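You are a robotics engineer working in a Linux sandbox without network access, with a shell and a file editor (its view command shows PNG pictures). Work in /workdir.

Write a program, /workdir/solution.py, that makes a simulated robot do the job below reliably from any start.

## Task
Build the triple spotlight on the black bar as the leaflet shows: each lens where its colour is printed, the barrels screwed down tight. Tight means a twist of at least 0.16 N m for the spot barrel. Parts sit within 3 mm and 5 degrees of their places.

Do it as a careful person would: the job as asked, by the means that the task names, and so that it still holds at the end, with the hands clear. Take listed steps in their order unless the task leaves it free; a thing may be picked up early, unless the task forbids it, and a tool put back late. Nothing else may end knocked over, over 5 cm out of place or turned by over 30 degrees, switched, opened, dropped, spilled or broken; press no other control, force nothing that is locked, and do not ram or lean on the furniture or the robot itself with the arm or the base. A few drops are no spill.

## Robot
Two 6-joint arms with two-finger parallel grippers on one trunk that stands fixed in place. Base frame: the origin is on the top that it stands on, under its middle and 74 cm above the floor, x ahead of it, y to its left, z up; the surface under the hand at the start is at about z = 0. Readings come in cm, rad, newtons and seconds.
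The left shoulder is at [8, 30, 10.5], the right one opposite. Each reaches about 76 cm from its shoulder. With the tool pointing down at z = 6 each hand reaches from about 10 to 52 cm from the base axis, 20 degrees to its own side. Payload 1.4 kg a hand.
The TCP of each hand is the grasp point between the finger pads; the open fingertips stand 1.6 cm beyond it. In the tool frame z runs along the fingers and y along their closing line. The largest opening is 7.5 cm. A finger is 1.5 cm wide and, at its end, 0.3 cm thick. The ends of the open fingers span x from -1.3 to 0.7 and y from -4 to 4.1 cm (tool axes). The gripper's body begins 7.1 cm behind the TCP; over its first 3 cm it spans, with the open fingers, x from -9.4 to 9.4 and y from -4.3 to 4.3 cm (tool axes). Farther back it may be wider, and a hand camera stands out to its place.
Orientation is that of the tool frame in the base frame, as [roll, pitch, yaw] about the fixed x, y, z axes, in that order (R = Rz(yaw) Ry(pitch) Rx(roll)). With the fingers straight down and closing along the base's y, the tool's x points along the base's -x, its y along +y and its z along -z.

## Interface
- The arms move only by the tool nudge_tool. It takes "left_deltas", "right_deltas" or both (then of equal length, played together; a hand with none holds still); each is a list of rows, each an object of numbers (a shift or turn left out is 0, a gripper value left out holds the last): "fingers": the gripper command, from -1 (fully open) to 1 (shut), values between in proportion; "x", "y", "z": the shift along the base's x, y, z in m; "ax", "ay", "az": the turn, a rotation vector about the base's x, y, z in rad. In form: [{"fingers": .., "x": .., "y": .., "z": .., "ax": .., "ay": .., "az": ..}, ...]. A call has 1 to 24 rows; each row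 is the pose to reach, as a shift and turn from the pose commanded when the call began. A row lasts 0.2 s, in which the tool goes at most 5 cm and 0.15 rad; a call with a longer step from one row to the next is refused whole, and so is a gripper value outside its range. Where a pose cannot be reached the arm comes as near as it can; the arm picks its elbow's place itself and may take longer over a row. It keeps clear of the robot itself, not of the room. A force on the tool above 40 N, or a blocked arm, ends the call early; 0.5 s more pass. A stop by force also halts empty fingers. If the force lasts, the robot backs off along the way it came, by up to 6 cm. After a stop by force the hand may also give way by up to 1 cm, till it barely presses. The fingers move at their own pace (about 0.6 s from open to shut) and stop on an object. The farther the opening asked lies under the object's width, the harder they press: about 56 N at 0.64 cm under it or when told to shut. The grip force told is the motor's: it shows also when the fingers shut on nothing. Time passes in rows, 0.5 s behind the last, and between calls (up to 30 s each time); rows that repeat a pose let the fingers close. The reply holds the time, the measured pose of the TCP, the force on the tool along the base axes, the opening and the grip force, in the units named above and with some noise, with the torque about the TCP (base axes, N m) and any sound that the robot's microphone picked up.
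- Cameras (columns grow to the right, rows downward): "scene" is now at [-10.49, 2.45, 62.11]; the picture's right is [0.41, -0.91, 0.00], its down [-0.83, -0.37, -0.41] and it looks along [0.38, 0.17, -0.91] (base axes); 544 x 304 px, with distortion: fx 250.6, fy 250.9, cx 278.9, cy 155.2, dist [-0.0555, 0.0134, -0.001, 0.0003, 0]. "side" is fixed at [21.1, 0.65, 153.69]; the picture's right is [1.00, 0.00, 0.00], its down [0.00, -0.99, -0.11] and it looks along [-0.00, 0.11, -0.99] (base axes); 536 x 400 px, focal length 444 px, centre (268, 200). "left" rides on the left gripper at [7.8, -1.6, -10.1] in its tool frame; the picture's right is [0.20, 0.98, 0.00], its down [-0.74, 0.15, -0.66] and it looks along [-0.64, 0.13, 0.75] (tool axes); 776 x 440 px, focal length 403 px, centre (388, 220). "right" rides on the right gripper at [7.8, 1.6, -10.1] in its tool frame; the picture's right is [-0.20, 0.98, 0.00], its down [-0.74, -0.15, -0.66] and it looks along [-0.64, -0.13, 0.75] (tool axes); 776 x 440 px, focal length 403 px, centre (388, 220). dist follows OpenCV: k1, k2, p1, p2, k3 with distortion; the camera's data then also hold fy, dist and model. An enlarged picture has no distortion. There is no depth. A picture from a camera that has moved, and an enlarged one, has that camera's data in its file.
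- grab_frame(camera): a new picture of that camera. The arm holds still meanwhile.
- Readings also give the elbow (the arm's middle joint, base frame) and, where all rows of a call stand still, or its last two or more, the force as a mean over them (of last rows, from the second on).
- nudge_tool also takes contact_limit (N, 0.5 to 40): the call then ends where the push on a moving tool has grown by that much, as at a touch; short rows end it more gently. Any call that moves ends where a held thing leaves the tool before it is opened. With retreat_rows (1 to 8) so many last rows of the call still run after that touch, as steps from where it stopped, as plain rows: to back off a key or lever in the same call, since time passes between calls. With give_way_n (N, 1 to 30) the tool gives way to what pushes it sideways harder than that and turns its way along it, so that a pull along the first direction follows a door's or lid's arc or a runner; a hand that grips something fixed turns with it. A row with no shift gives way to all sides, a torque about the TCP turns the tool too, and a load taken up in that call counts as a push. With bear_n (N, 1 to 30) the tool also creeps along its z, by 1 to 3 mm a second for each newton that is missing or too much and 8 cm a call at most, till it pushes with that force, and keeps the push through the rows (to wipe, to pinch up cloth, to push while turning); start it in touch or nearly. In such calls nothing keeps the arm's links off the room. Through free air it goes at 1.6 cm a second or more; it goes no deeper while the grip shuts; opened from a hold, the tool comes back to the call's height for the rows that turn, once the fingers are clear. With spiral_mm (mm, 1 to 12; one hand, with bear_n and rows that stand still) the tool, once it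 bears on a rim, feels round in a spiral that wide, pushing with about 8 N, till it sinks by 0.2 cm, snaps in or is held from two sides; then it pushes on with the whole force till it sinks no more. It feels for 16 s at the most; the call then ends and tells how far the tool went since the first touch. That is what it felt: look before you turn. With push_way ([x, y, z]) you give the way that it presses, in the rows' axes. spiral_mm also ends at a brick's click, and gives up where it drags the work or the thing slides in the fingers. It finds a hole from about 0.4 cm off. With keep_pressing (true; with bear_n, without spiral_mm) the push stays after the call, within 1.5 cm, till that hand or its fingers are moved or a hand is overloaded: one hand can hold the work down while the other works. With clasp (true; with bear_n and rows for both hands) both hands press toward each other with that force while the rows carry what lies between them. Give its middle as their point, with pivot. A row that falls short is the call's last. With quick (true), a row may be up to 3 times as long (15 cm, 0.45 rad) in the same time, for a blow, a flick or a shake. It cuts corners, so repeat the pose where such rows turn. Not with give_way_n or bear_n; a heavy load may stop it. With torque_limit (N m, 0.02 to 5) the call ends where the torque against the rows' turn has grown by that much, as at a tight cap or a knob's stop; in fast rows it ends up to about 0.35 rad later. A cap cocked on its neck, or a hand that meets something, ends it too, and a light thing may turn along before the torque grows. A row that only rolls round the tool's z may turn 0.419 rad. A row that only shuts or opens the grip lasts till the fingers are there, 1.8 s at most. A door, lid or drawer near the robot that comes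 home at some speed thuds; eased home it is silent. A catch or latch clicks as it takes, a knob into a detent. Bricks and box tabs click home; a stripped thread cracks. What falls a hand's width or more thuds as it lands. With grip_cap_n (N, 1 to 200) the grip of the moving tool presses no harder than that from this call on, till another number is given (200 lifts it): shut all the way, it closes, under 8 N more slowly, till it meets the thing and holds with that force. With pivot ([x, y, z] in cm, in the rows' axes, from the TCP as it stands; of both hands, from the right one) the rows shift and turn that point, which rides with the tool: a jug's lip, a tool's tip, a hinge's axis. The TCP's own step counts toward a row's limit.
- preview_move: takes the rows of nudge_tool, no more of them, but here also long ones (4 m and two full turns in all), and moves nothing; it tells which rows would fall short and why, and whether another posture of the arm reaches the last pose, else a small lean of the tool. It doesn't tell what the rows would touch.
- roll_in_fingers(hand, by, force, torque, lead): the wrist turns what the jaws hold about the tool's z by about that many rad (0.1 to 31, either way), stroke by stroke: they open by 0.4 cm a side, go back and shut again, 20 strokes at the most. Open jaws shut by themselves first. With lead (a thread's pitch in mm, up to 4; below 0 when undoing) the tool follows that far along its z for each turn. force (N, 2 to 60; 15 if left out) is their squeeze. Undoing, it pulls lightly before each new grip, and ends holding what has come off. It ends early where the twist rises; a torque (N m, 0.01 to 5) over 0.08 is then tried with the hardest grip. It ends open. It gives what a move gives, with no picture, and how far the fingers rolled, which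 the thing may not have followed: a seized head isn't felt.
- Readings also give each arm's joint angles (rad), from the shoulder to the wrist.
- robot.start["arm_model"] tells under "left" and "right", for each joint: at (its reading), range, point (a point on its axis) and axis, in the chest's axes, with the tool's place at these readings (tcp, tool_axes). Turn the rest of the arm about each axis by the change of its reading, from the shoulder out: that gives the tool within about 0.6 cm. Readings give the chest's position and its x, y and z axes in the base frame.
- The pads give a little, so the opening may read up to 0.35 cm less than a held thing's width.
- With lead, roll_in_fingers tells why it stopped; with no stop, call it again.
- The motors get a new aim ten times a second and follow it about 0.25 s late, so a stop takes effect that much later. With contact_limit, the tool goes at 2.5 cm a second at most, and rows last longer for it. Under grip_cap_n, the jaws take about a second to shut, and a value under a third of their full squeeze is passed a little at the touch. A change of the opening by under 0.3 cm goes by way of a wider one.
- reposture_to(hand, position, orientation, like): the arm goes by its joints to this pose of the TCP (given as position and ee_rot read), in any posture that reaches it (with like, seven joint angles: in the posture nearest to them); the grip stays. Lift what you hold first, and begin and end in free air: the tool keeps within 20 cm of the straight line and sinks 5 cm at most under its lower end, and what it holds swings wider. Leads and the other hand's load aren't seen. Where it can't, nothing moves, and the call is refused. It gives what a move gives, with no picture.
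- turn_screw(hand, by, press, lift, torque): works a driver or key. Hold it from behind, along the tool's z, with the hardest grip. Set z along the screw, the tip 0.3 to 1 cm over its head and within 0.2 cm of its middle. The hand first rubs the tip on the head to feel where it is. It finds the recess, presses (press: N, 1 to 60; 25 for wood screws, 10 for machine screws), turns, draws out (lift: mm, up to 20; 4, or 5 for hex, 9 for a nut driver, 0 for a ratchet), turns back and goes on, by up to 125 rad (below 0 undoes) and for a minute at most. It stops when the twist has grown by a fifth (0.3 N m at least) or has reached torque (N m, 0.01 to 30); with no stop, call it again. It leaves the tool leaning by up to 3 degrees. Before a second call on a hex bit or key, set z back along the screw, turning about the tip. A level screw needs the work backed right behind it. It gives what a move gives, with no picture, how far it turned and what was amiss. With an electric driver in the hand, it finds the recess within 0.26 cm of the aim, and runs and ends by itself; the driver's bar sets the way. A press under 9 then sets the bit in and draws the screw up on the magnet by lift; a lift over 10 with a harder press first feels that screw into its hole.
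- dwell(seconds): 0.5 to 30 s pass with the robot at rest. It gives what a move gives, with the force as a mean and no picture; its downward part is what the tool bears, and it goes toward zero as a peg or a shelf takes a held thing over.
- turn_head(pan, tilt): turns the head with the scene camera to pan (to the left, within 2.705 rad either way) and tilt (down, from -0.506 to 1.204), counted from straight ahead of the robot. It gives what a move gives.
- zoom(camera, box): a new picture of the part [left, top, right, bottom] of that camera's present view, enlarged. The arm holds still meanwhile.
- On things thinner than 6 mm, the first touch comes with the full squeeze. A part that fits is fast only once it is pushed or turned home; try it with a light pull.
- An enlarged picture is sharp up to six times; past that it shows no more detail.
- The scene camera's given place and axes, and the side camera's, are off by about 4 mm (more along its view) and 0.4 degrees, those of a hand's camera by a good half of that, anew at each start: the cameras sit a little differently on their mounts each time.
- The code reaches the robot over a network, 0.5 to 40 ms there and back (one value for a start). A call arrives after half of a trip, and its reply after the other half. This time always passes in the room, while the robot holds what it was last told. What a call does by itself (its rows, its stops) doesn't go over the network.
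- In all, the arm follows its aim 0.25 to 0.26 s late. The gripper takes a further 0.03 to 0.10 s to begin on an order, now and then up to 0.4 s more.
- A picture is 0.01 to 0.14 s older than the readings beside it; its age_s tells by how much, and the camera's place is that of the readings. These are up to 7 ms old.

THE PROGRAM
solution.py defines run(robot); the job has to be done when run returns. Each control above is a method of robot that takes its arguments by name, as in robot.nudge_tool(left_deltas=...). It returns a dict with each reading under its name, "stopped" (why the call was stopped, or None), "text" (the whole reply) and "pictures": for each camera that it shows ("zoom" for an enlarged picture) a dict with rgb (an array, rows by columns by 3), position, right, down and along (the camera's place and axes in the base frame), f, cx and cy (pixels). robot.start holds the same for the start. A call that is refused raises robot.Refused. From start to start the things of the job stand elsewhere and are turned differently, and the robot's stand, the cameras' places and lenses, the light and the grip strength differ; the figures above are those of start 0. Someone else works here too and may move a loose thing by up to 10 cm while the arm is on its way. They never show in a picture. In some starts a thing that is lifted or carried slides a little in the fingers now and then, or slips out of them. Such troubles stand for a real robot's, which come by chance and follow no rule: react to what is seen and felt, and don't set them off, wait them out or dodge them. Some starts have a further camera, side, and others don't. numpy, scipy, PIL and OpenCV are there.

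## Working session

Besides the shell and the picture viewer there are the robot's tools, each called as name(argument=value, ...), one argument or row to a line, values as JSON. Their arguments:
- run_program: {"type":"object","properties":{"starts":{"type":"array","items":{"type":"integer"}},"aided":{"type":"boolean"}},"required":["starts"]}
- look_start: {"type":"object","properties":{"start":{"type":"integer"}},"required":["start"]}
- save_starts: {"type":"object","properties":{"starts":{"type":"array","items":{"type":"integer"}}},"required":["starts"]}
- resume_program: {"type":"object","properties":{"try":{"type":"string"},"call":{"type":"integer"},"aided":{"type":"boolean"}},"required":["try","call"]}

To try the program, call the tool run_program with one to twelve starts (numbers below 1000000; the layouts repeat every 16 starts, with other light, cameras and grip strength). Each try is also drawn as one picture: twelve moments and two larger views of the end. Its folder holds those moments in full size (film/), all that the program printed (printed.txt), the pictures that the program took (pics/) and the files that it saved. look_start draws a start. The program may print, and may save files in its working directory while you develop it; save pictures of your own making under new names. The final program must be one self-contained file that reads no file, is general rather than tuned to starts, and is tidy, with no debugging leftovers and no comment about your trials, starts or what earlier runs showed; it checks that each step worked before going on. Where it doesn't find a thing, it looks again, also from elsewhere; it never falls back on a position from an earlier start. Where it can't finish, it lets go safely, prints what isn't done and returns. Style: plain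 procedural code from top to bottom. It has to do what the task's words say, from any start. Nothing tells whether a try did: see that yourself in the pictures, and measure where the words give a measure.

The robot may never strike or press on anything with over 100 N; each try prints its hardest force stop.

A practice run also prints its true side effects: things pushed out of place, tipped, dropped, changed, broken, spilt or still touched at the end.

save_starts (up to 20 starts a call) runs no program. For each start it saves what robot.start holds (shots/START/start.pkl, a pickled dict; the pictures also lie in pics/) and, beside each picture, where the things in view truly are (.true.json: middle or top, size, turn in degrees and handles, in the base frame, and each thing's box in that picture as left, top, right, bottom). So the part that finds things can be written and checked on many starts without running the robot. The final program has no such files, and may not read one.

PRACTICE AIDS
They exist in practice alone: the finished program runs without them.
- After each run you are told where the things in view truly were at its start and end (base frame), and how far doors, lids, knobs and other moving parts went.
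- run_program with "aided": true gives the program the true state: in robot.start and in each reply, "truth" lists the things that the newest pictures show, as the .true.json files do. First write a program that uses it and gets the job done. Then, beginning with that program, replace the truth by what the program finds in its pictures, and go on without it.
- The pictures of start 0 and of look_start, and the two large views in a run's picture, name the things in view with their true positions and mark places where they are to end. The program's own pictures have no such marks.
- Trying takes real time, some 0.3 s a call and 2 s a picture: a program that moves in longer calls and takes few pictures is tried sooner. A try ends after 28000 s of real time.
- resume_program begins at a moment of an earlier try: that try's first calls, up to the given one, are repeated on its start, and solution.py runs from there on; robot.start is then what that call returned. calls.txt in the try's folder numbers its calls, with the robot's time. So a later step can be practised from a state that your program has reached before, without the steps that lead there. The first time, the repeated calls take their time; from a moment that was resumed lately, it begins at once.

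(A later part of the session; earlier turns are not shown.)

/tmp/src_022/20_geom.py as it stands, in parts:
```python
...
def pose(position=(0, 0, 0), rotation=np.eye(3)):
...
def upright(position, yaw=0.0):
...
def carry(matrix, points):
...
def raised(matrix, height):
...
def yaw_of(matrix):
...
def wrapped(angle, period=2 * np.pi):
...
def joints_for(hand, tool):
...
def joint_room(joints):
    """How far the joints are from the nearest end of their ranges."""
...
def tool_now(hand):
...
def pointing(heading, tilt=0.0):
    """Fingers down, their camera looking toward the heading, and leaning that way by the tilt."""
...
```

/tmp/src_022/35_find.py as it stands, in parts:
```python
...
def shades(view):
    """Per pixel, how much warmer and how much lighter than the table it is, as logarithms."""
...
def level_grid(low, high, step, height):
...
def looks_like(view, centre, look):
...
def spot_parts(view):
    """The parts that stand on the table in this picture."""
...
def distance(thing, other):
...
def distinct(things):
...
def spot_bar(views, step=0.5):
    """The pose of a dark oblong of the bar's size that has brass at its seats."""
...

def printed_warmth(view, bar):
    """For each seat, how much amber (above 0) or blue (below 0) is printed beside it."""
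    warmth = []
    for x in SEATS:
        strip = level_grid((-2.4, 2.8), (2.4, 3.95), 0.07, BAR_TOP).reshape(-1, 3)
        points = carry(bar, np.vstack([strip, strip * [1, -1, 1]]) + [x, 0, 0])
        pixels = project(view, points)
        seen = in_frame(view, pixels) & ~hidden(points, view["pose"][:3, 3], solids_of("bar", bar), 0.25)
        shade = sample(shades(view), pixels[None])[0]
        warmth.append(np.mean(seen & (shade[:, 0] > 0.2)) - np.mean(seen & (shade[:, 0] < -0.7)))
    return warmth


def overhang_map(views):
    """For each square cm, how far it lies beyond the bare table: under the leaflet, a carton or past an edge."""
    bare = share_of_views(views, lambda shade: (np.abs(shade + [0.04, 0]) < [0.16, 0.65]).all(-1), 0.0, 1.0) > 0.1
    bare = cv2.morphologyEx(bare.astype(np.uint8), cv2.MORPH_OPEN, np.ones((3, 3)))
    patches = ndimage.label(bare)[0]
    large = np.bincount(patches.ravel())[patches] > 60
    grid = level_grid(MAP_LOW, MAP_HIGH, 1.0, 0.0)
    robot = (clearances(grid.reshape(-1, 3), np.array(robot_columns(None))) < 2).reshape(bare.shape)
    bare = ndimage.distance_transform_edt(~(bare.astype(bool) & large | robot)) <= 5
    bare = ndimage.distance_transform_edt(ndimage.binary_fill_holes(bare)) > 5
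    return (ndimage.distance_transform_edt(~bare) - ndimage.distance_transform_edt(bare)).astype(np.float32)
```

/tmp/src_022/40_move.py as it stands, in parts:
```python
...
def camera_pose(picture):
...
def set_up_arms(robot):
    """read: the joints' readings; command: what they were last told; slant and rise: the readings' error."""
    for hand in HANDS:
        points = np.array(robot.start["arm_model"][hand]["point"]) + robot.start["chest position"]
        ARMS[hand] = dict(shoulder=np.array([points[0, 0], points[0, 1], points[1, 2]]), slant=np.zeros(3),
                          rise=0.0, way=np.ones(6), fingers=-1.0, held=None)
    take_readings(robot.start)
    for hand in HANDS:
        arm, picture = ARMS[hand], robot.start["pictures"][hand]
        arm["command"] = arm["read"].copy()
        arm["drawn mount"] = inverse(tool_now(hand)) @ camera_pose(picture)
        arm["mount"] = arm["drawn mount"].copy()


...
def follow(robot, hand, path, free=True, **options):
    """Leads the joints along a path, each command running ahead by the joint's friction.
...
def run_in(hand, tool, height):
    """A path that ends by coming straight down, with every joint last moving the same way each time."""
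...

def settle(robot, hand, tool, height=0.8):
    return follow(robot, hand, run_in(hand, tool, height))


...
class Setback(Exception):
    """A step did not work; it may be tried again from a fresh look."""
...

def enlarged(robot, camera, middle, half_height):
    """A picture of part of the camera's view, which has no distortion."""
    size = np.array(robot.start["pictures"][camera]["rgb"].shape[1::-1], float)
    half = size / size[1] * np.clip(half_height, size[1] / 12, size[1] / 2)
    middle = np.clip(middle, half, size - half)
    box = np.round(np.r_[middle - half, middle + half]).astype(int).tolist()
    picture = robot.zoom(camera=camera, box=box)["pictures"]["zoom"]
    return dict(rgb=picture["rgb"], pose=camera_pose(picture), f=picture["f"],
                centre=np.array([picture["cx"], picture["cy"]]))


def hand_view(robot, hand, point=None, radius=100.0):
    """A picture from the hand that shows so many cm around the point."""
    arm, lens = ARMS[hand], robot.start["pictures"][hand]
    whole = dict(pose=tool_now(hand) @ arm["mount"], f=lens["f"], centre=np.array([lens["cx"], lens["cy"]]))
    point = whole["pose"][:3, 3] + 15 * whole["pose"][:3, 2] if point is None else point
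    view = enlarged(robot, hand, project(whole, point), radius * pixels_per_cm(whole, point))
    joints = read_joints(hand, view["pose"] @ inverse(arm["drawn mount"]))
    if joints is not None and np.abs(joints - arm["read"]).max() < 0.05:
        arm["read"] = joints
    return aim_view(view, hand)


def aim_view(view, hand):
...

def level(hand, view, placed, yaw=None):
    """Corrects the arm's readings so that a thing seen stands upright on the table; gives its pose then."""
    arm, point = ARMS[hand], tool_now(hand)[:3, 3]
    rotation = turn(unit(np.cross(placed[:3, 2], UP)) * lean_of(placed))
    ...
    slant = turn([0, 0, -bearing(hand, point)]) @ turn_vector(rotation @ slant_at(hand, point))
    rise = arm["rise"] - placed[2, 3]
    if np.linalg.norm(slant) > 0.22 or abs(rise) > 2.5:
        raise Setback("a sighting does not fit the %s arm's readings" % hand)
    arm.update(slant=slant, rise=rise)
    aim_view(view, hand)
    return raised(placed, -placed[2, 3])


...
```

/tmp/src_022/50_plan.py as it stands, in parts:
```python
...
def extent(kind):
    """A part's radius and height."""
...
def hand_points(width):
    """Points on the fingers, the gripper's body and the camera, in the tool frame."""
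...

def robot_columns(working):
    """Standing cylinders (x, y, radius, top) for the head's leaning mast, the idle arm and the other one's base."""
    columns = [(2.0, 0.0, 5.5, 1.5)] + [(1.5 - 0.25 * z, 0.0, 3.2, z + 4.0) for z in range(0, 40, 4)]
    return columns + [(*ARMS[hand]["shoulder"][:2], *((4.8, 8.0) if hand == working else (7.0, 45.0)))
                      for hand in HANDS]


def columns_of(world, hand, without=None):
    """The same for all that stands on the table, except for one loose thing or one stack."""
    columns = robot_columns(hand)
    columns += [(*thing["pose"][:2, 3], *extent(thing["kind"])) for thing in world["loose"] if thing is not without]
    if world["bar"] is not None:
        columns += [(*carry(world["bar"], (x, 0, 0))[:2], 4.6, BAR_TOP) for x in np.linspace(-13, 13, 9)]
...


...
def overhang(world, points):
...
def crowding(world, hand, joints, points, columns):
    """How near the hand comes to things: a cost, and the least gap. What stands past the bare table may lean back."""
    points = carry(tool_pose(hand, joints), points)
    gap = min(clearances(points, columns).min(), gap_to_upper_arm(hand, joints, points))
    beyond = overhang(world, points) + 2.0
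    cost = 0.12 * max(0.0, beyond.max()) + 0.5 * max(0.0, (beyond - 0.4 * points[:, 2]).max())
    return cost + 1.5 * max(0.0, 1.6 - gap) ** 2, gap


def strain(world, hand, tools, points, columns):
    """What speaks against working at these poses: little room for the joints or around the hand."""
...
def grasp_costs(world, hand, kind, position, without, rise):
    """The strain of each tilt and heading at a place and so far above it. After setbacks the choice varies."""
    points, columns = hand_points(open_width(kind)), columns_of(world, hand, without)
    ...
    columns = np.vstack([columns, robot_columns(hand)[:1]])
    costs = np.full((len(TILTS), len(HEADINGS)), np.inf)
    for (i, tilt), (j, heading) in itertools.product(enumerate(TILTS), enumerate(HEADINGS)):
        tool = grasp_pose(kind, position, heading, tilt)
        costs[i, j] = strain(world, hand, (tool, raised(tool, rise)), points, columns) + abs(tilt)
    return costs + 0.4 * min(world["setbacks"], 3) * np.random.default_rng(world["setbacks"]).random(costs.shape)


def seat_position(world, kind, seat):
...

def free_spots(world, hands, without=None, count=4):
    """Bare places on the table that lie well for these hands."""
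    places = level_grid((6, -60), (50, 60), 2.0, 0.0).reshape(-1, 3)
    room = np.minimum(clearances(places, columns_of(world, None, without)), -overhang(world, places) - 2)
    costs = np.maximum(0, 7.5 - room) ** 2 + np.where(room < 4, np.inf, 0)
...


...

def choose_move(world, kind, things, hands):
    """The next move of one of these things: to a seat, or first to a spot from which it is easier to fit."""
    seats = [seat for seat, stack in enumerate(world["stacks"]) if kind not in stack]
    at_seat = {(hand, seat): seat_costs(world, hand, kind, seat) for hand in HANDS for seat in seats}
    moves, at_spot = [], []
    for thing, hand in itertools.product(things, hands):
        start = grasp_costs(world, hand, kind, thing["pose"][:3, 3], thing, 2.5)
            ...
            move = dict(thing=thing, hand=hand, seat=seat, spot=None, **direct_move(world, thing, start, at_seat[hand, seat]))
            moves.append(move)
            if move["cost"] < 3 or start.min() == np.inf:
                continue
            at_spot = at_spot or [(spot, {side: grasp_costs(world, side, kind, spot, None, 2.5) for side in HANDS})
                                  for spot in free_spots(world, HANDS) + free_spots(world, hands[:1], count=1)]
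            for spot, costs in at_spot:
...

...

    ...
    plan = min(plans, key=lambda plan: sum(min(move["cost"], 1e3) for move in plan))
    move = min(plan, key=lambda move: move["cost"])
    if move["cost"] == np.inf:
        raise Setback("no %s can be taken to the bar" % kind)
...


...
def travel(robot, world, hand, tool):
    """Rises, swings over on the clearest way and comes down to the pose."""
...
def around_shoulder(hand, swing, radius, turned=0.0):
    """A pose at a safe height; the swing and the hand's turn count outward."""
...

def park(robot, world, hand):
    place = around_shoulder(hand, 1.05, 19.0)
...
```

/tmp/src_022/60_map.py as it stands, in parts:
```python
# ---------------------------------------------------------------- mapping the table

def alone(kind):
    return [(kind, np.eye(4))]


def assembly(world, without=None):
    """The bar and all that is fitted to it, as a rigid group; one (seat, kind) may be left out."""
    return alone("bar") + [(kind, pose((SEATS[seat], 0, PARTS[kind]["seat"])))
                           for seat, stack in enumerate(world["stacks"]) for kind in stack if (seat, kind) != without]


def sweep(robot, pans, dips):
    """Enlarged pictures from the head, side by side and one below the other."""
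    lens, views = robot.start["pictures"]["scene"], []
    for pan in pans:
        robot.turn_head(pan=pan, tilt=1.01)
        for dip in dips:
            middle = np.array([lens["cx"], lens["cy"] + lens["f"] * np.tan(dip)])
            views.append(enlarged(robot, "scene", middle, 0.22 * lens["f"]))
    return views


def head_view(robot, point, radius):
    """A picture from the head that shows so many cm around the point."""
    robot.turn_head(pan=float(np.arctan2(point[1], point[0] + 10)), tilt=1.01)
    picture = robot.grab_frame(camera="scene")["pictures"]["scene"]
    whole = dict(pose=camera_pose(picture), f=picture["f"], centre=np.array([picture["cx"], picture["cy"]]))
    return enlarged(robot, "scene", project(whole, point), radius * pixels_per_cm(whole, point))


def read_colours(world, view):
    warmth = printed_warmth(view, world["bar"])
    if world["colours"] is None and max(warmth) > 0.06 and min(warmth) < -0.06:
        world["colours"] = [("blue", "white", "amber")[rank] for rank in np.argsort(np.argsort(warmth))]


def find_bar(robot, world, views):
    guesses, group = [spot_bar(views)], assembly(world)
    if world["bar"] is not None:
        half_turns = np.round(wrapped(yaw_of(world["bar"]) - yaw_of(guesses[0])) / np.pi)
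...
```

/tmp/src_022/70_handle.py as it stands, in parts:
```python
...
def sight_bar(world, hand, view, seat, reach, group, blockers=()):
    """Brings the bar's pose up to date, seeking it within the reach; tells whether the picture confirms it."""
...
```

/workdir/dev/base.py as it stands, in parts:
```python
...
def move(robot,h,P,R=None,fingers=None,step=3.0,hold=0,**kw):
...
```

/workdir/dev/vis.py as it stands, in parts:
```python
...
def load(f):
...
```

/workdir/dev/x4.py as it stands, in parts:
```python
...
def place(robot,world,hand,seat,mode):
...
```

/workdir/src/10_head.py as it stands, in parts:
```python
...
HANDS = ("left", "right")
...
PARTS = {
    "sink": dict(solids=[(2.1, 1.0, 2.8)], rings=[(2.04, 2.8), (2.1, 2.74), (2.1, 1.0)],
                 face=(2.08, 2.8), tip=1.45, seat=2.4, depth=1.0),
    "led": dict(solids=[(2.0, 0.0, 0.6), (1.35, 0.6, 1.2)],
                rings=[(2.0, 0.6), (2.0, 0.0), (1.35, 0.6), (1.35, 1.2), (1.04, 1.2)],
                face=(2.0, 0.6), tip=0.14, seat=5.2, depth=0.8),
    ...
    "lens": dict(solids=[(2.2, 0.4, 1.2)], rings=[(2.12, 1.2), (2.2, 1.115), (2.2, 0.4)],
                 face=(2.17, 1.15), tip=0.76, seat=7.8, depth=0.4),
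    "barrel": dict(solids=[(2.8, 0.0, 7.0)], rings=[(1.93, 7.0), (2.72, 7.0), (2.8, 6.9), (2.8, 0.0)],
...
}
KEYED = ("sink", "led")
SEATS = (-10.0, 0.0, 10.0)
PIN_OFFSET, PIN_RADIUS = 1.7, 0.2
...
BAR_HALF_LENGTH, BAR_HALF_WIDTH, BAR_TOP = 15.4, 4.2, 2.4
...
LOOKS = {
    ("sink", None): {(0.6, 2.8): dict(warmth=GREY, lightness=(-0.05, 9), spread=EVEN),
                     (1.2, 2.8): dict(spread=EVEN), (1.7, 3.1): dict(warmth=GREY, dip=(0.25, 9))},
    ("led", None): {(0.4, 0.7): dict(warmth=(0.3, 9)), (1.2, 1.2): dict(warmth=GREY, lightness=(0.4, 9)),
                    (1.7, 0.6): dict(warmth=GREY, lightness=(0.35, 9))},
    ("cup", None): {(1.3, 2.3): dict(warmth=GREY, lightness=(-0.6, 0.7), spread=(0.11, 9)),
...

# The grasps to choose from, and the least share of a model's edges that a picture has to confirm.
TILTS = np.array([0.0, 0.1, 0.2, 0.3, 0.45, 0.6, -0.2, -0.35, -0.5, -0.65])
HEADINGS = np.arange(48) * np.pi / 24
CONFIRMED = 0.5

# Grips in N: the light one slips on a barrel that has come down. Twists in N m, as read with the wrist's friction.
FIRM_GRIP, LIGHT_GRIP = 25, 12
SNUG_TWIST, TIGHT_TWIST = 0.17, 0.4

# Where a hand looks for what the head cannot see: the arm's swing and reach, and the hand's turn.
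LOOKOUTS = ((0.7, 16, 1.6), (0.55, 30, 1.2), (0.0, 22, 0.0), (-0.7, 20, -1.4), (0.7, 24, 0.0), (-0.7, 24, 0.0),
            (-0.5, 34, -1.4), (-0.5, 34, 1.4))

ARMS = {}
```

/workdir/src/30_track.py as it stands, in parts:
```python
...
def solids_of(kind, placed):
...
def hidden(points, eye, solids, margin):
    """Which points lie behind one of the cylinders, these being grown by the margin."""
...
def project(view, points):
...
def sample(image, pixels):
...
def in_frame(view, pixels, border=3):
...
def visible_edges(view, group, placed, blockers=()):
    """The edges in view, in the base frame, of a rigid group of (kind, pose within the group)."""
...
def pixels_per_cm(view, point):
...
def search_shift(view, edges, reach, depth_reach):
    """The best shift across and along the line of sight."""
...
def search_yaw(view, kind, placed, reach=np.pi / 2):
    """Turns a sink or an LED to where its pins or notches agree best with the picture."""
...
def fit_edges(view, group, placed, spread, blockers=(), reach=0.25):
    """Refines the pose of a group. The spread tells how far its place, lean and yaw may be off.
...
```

View /tmp/m.png

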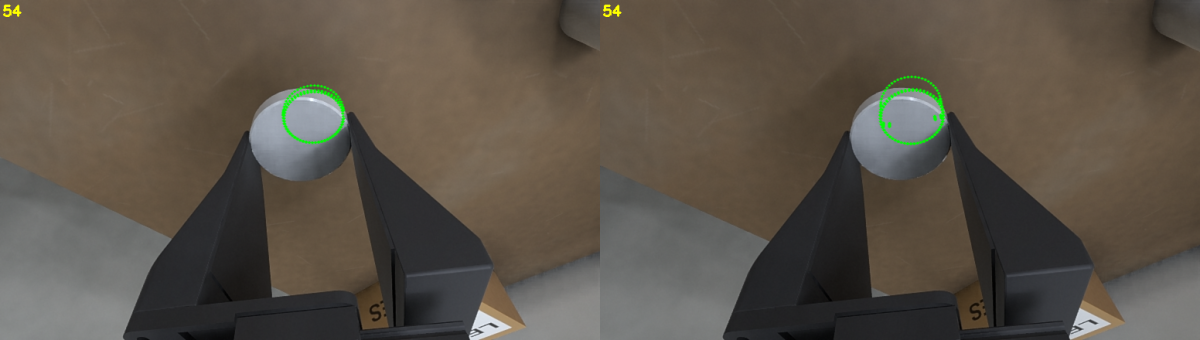

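```bash
cd /workdir; python3 - <<'E'
def edit(p,*pairs):
    s=open(p).read()
    for a,b in pairs:
        assert s.count(a)==1,(p,a,s.count(a))
        s=s.replace(a,b)
    open(p,'w').write(s)
def between(p,a,b,new):
    s=open(p).read(); i=s.index(a); j=s.index(b,i) if b else len(s)
    open(p,'w').write(s[:i]+new+s[j:])

edit('src/10_head.py',
 ("tip=0.76, seat=7.8","tip=0.72, seat=7.8"),
 ('KEYED = ("sink", "led")\n','ORDER, KEYED = list(PARTS), ("sink", "led")\n'),
 ('''# The grasps to choose from, and the least share of a model's edges that a picture has to confirm.
TILTS = np.array([0.0, 0.1, 0.2, 0.3, 0.45, 0.6, -0.2, -0.35, -0.5, -0.65])
HEADINGS = np.arange(48) * np.pi / 24
CONFIRMED = 0.5
''','''# The grasps to choose from.
TILTS = np.array([0.0, 0.1, 0.2, 0.3, 0.45, 0.6, -0.2, -0.35, -0.5, -0.65])
HEADINGS = np.arange(48) * np.pi / 24

# The share of a model's edges that a picture has to confirm, and the share that leaves no doubt.
CONFIRMED, CERTAIN = 0.52, 0.66

# How far the bar may be from where it is expected, in cm and rad: after a long, a short and a tiny move.
FAR, NEAR, CLOSE = (1.2, 0.05), (0.45, 0.025), (0.2, 0.01)
'''),
 ("SNUG_TWIST, TIGHT_TWIST = 0.17, 0.4\n","SNUG_TWIST, TIGHT_TWIST = 0.17, 0.4\n\n# A barrel that stops before it has been turned this far is not down.\nLEAST_TURN = 4 * np.pi\n"),
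)

between('src/35_find.py','def printed_warmth(','def overhang_map(','''def printed_warmth(view, bar):
    """For each seat, how much warmer (amber) or colder (blue) than the bar the print beside it is."""
    strips = []
    for x in SEATS:
        strip = level_grid((-2.4, 2.8), (2.4, 3.95), 0.07, BAR_TOP).reshape(-1, 3)
        points = carry(bar, np.vstack([strip, strip * [1, -1, 1]]) + [x, 0, 0])
        pixels = project(view, points)
        seen = in_frame(view, pixels) & ~hidden(points, view["pose"][:3, 3], solids_of("bar", bar), 0.25)
        strips.append(sample(shades(view), pixels[None])[0][seen, 0])
    if min(map(len, strips)) < 500:
        return np.zeros(len(SEATS))
    return np.array([np.percentile(strip, (8, 92)).sum() - 2 * np.median(strip) for strip in strips])


def shows_on_seat(view, bar, seat, kind, leeway):
    """Whether that kind of part is uppermost on a seat. A fitted barrel is not dark inside."""
    looks = [{place: ranges for place, ranges in look.items() if kind != "barrel" or place[0] > 2}
             for (name, _), look in LOOKS.items() if name == kind]
    places = level_grid((-leeway, -leeway), (leeway + 0.1, leeway + 0.1), 0.25, PARTS[kind]["seat"]).reshape(-1, 3)
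    return any(looks_like(view, carry(bar, place + [SEATS[seat], 0, 0]), look) for place in places for look in looks)


''')

edit('src/40_move.py',
 ('''    """read: the joints' readings; command: what they were last told; slant and rise: the readings' error."""''',
  '''    """Each arm's record. read: the joints' readings; command: what they were last told; slant and rise: the
    readings' error; errors: all earlier values of these two; mishaps: the poses at which a step failed.
    """'''),
 ("rise=0.0, way=np.ones(6), fingers=-1.0, held=None)","rise=0.0, errors=[np.zeros(4)], way=np.ones(6), fingers=-1.0, held=None, mishaps=[])"),
 ('''def settle(robot, hand, tool, height=0.8):
    return follow(robot, hand, run_in(hand, tool, height))
''','''def settle(robot, hand, tool):
    """Comes to rest at a pose in free air. A hand that twice falls short on the same side has met something."""
    last = np.zeros(3)
    for _ in range(3):
        follow(robot, hand, run_in(hand, tool, 0.8))
        miss = (tool_now(hand) - tool)[:3, 3]
        if np.linalg.norm(miss) < 0.7:
            return
        if miss @ last > 0.6:
            break
        last = miss
    raise Setback("the %s hand is held up short of its place" % hand)
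'''),
 ('''def hand_view(robot, hand, point=None, radius=100.0):
    """A picture from the hand that shows so many cm around the point."""
    arm, lens = ARMS[hand], robot.start["pictures"][hand]
    whole = dict(pose=tool_now(hand) @ arm["mount"], f=lens["f"], centre=np.array([lens["cx"], lens["cy"]]))
''','''def as_view(picture):
    return dict(rgb=picture["rgb"], pose=camera_pose(picture), f=picture["f"],
                centre=np.array([picture["cx"], picture["cy"]]))


def hand_view(robot, hand, point=None, radius=100.0):
    """A picture from the hand that shows so many cm around the point."""
    arm, whole = ARMS[hand], aim_view(as_view(robot.start["pictures"][hand]), hand)
'''),
 ('''    picture = robot.zoom(camera=camera, box=box)["pictures"]["zoom"]
    return dict(rgb=picture["rgb"], pose=camera_pose(picture), f=picture["f"],
                centre=np.array([picture["cx"], picture["cy"]]))
''','''    return as_view(robot.zoom(camera=camera, box=box)["pictures"]["zoom"])
'''),
 ('''def level(hand, view, placed, yaw=None):
    """Corrects the arm's readings so that a thing seen stands upright on the table; gives its pose then."""''',
  '''def level(hand, view, placed, height=0.0, yaw=None):
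    """Corrects the arm's readings so that a thing seen stands upright at its height; gives its pose then."""'''),
 ('rise = arm["rise"] - placed[2, 3]','rise = arm["rise"] + height - placed[2, 3]'),
 ('''    arm.update(slant=slant, rise=rise)
    aim_view(view, hand)
    return raised(placed, -placed[2, 3])''','''    arm.update(slant=slant, rise=rise)
    arm["errors"].append(np.r_[slant, rise])
    aim_view(view, hand)
    return raised(placed, height - placed[2, 3])'''),
)
s=open('src/40_move.py').read()
i=s.index('def as_view('); j=s.index('def hand_view('); blk=s[i:j]; s=s[:i]+s[j:]
k=s.index('def enlarged('); s=s[:k]+blk+s[k:]; open('src/40_move.py','w').write(s)

between('src/50_plan.py','def robot_columns(','def columns_of(','''def robot_columns(working):
    """Standing cylinders (x, y, radius, top) for the head's leaning mast, the arms' bases and the idle arm."""
    columns = [(2.0, 0.0, 5.5, 1.5)] + [(1.5 - 0.25 * z, 0.0, 3.2, z + 4.0) for z in range(0, 40, 4)]
    for hand in HANDS:
        x, y, _ = ARMS[hand]["shoulder"]
        columns += [(x, y, 8.2, 9.6 if hand == working else 45.0)] + [(x - 0.5, y + dy, 6.1, 6.4) for dy in (-6.2, 6.2)]
    return columns


''')
edit('src/50_plan.py',
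 ('''    columns += [(*thing["pose"][:2, 3], *extent(thing["kind"])) for thing in world["loose"] if thing is not without]
''','''    for thing in world["loose"]:
        (x, y, z), (radius, height) = thing["pose"][:3, 3], extent(thing["kind"])
        columns += [] if thing is without else [(x, y, radius, z + height)]
'''),
 ('''    """How near the hand comes to things: a cost, and the least gap. What stands past the bare table may lean back."""''',
  '''    """How near the hand comes to things: a cost, and the least gap.

    What stands past the bare table is either as high as a carton or higher and leaning back.
    """'''),
 ('''    cost = 0.12 * max(0.0, beyond.max()) + 0.5 * max(0.0, (beyond - 0.4 * points[:, 2]).max())
''','''    cost = 0.1 * max(0.0, beyond.max()) + 0.5 * max(0.0, (beyond - 0.4 * points[:, 2]).max())
    cost += 1.5 * np.clip(np.minimum(beyond - 0.5, 2 * (11.0 - points[:, 2])).max(), 0, 4)
'''),
 ('''    """The strain of each tilt and heading at a place and so far above it. After setbacks the choice varies."""''',
  '''    """The strain of each tilt and heading at a place and so far above it; more for those that failed there."""'''),
 ('''    costs = np.full((len(TILTS), len(HEADINGS)), np.inf)
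''','''    mishaps = [tool for tool in ARMS[hand]["mishaps"] if np.linalg.norm(tool[:2, 3] - position[:2]) < 8]
    costs = np.full((len(TILTS), len(HEADINGS)), np.inf)
'''),
 ('''    return costs + 0.4 * min(world["setbacks"], 3) * np.random.default_rng(world["setbacks"]).random(costs.shape)
''','''        costs[i, j] += sum(2.5 * np.exp(-2 * ((tool - mishap)[:3, :3] ** 2).sum()) for mishap in mishaps)
    return costs
'''),
 ('''            moves.append(move)
''','''            move["cost"] += 0.0 if len(world["stacks"][seat]) == ORDER.index(kind) else np.inf
            moves.append(move)
'''),
 ('''def choose_move(world, kind, things, hands):
    """The next move of one of these things: to a seat, or first to a spot from which it is easier to fit."""
''','''def choose_move(world, kind, things):
    """The next move of one of these things: to a seat, or first to a spot from which it is easier to fit."""
'''),
 ("for thing, hand in itertools.product(things, hands):","for thing, hand in itertools.product(things, HANDS):"),
 ("free_spots(world, HANDS) + free_spots(world, hands[:1], count=1)]","free_spots(world, HANDS) + free_spots(world, [hand], count=1)]"),
 ('''    move = min(plan, key=lambda move: move["cost"])
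''','''    move = min(plan, key=lambda move: move["cost"], default=dict(cost=np.inf))
'''),
 ('def free_spots(world, hands, without=None, count=4):','def free_spots(world, hands, count=4):'),
 ('columns_of(world, None, without)','columns_of(world, None)'),
)
between('src/50_plan.py','def park(',None,'''def resting_pose(hand):
    return around_shoulder(hand, 1.05, 19.0)


def is_parked(hand):
    return np.linalg.norm(tool_now(hand) - resting_pose(hand)) < 3


def park(robot, world, hand):
    if not is_parked(hand):
        travel(robot, world, hand, resting_pose(hand))


def make_way(robot, world, hand):
    park(robot, world, HANDS[1 - HANDS.index(hand)])
''')

open('src/60_map.py','w').write('''# ---------------------------------------------------------------- mapping the table

def alone(kind):
    return [(kind, np.eye(4))]


def assembly(world):
    """The bar and all that is fitted to it, as a rigid group."""
    return alone("bar") + [(kind, pose((SEATS[seat], 0, PARTS[kind]["seat"])))
                           for seat, stack in enumerate(world["stacks"]) for kind in stack]


def loads(hands):
    """The kinds and poses of the parts that these hands hold."""
    return [(ARMS[hand]["held"]["kind"], tool_now(hand) @ ARMS[hand]["held"]["pose"])
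            for hand in hands if ARMS[hand]["held"]]


def sweep(robot, pans, dips):
    """Enlarged pictures from the head, side by side and one below the other."""
    lens, views = robot.start["pictures"]["scene"], []
    for pan in pans:
        robot.turn_head(pan=pan, tilt=1.01)
        for dip in dips:
            middle = np.array([lens["cx"], lens["cy"] + lens["f"] * np.tan(dip)])
            views.append(enlarged(robot, "scene", middle, 0.22 * lens["f"]))
    return views


def head_view(robot, point, radius):
    """A picture from the head that shows so many cm around the point."""
    robot.turn_head(pan=float(np.arctan2(point[1], point[0] + 10)), tilt=1.01)
    whole = as_view(robot.grab_frame(camera="scene")["pictures"]["scene"])
    return enlarged(robot, "scene", project(whole, point), radius * pixels_per_cm(whole, point))


def read_colours(world, view, bar):
    warmth = printed_warmth(view, bar)
    if world["colours"] is None and warmth.max() > 0.4 and warmth.min() < -0.25 and abs(np.median(warmth)) < 0.2:
        world["colours"] = [("blue", "white", "amber")[rank] for rank in np.argsort(np.argsort(warmth))]


def find_bar(robot, world, guesses):
    """Brings the bar's pose up to date from the head; gives the picture and the pose that the bar has in it."""
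    group = assembly(world)
    for bar in guesses:
        if world["bar"] is not None:
            bar = bar @ upright((0, 0, 0), np.pi * np.round(wrapped(yaw_of(world["bar"]) - yaw_of(bar)) / np.pi))
        view = head_view(robot, carry(bar, (0, 0, 3)), 14)
        bar = search_shift(view, visible_edges(view, group, bar), 2.0, 0.5) @ bar
        bar, confirmed = fit_edges(view, group, bar, (0.7, 0.01, 0.04), reach=0.4)
        if confirmed > CONFIRMED:
            world["bar"] = upright(bar[:3, 3] * [1, 1, 0], yaw_of(bar))
            return view, bar
    raise Setback("the bar was not found")


def loose_parts(world, view):
    """The parts in a picture that stand on the bare table, and are neither on the bar nor in a hand."""
    placed = [(kind, world["bar"] @ local) for kind, local in assembly(world)] + loads(HANDS)
    solids = [solid for kind, member in placed for solid in solids_of(kind, member)]
    things = []
    for thing in spot_parts(view):
        top = carry(thing["pose"], [(0, 0, PARTS[thing["kind"]]["face"][1])])
        if overhang(world, top)[0] < 1.5 and not hidden(top, view["pose"][:3, 3], solids, 0.0)[0]:
            things.append(dict(thing, pose=search_yaw(view, thing["kind"], thing["pose"]), relays=0))
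    return things


def label(thing):
    return thing["kind"], thing["colour"]


def label_at(world, seat, kind):
    return kind, world["colours"][seat] if kind == "lens" else None


def missing(world):
    """The parts still to be fitted whose places are not known."""
    wanted = Counter(label_at(world, seat, kind)
                     for seat, stack in enumerate(world["stacks"]) for kind in ORDER[len(stack):])
    return wanted - Counter(map(label, world["loose"] + [arm["held"] for arm in ARMS.values() if arm["held"]]))


def add_unknown(world, things):
    """Adds those things to the map that are not in it yet."""
    for thing in things:
        if all(distance(thing, known) > (5.5 if label(known) == label(thing) else 3.5) for known in world["loose"]):
            world["loose"].append(thing)


def strike_off_strays(world, view, bar):
    """Corrects the record of a seat whose uppermost part has come off."""
    for seat, stack in enumerate(world["stacks"]):
        if stack and not shows_on_seat(view, bar, seat, stack[-1], 0.25):
            if len(stack) == 1 or shows_on_seat(view, bar, seat, stack[-2], 0.0):
                stack.pop()
                world["turned"][seat], world["tight"][seat] = 0.0, False


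def find_on_seats(world, view, bar):
    """A missing part may have been dropped onto its seat. A barrel stays there; others are to be fitted anew."""
    for seat, stack in enumerate(world["stacks"]):
        for kind, colour in [label_at(world, seat, kind) for kind in ORDER[len(stack):][:1]]:
            if (kind, colour) in missing(world) and shows_on_seat(view, bar, seat, kind, 0.75):
                placed = upright(seat_position(world, kind, seat), yaw_of(bar))
                if kind == "barrel":
                    stack.append(kind)
                else:
                    world["loose"].append(dict(kind=kind, colour=colour, pose=placed, relays=0))


def vantage(robot, world, hand, tool):
    """A pose beside the given one from which the camera sees most of the bar past the fingers and their load."""
    held, view = ARMS[hand]["held"], as_view(robot.start["pictures"][hand])
    points, columns, options = hand_points(7.5), columns_of(world, hand), []
    for back, side in itertools.product((0, 2.5, 5), (0, -5, 5)):
        option = pose(tool[:3, :3] @ (back, side, 0) * [1, 1, 0]) @ tool
        view.update(pose=option @ ARMS[hand]["mount"], tool=option, width=ARMS[hand]["width"])
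        edges = visible_edges(view, assembly(world), world["bar"], [(held["kind"], option @ held["pose"])] if held else [])
        seen = in_frame(view, project(view, edges[:, :3]), 50).sum()
        options.append((min(strain(world, hand, [option], points, columns), 9) - 2 * np.log(seen + 1), option))
    return min(options, key=lambda option: option[0])[1]


def look_for_colours(robot, world):
    for hand, turned in itertools.product(HANDS, (-np.pi / 2, np.pi / 2)):
        tool = pose(carry(world["bar"], (0, 0, 18)), pointing(yaw_of(world["bar"]) + turned))
        if world["colours"] is None and joint_room(joints_for(hand, raised(tool, -8))) > 0.1:
            make_way(robot, world, hand)
            travel(robot, world, hand, vantage(robot, world, hand, tool))
            view = hand_view(robot, hand)
            if sight_bar(world, hand, view, 1, FAR, assembly(world)):
                read_colours(world, view, world["bar"])
    if world["colours"] is None:
        raise Setback("the colours on the bar could not be read")


def survey(robot, world):
    """Maps the table from the head. A part that does not show is taken from the last map, or sought by hand."""
    views = sweep(robot, np.linspace(-1.2, 1.2, 5) + 0.2 * np.sin(2.0 * world["setbacks"]), (-0.29, 0.0, 0.29))
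    world["overhang"] = overhang_map(world["first views"] + views)
    bar_view, bar = find_bar(robot, world, [bar for bar in (spot_bar(views), world["bar"]) if bar is not None])
    earlier = world["loose"] or distinct([thing for view in world["first views"] for thing in loose_parts(world, view)])
    world["loose"] = distinct([thing for view in views for thing in loose_parts(world, view)])
    read_colours(world, bar_view, bar)
    look_for_colours(robot, world)
    strike_off_strays(world, bar_view, bar)
    for thing in earlier:
        if label(thing) in missing(world):
            add_unknown(world, [thing])
    find_on_seats(world, bar_view, bar)
    for lookout, hand in itertools.product(LOOKOUTS, HANDS):
        if missing(world) and not ARMS[hand]["held"]:
            make_way(robot, world, hand)
            travel(robot, world, hand, around_shoulder(hand, *lookout))
            add_unknown(world, loose_parts(world, hand_view(robot, hand)))


''')
E
cat > /workdir/dev/ed.py <<'E'
def edit(p,*pairs):
    p='/workdir/'+p; s=open(p).read()
    for a,b in pairs:
        assert s.count(a)==1,(p,a,s.count(a))
        s=s.replace(a,b)
    open(p,'w').write(s)
def between(p,a,b,new):
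    p='/workdir/'+p; s=open(p).read(); i=s.index(a); j=s.index(b,i) if b else len(s)
    open(p,'w').write(s[:i]+new+s[j:])
E
```

```text
(no output)
```

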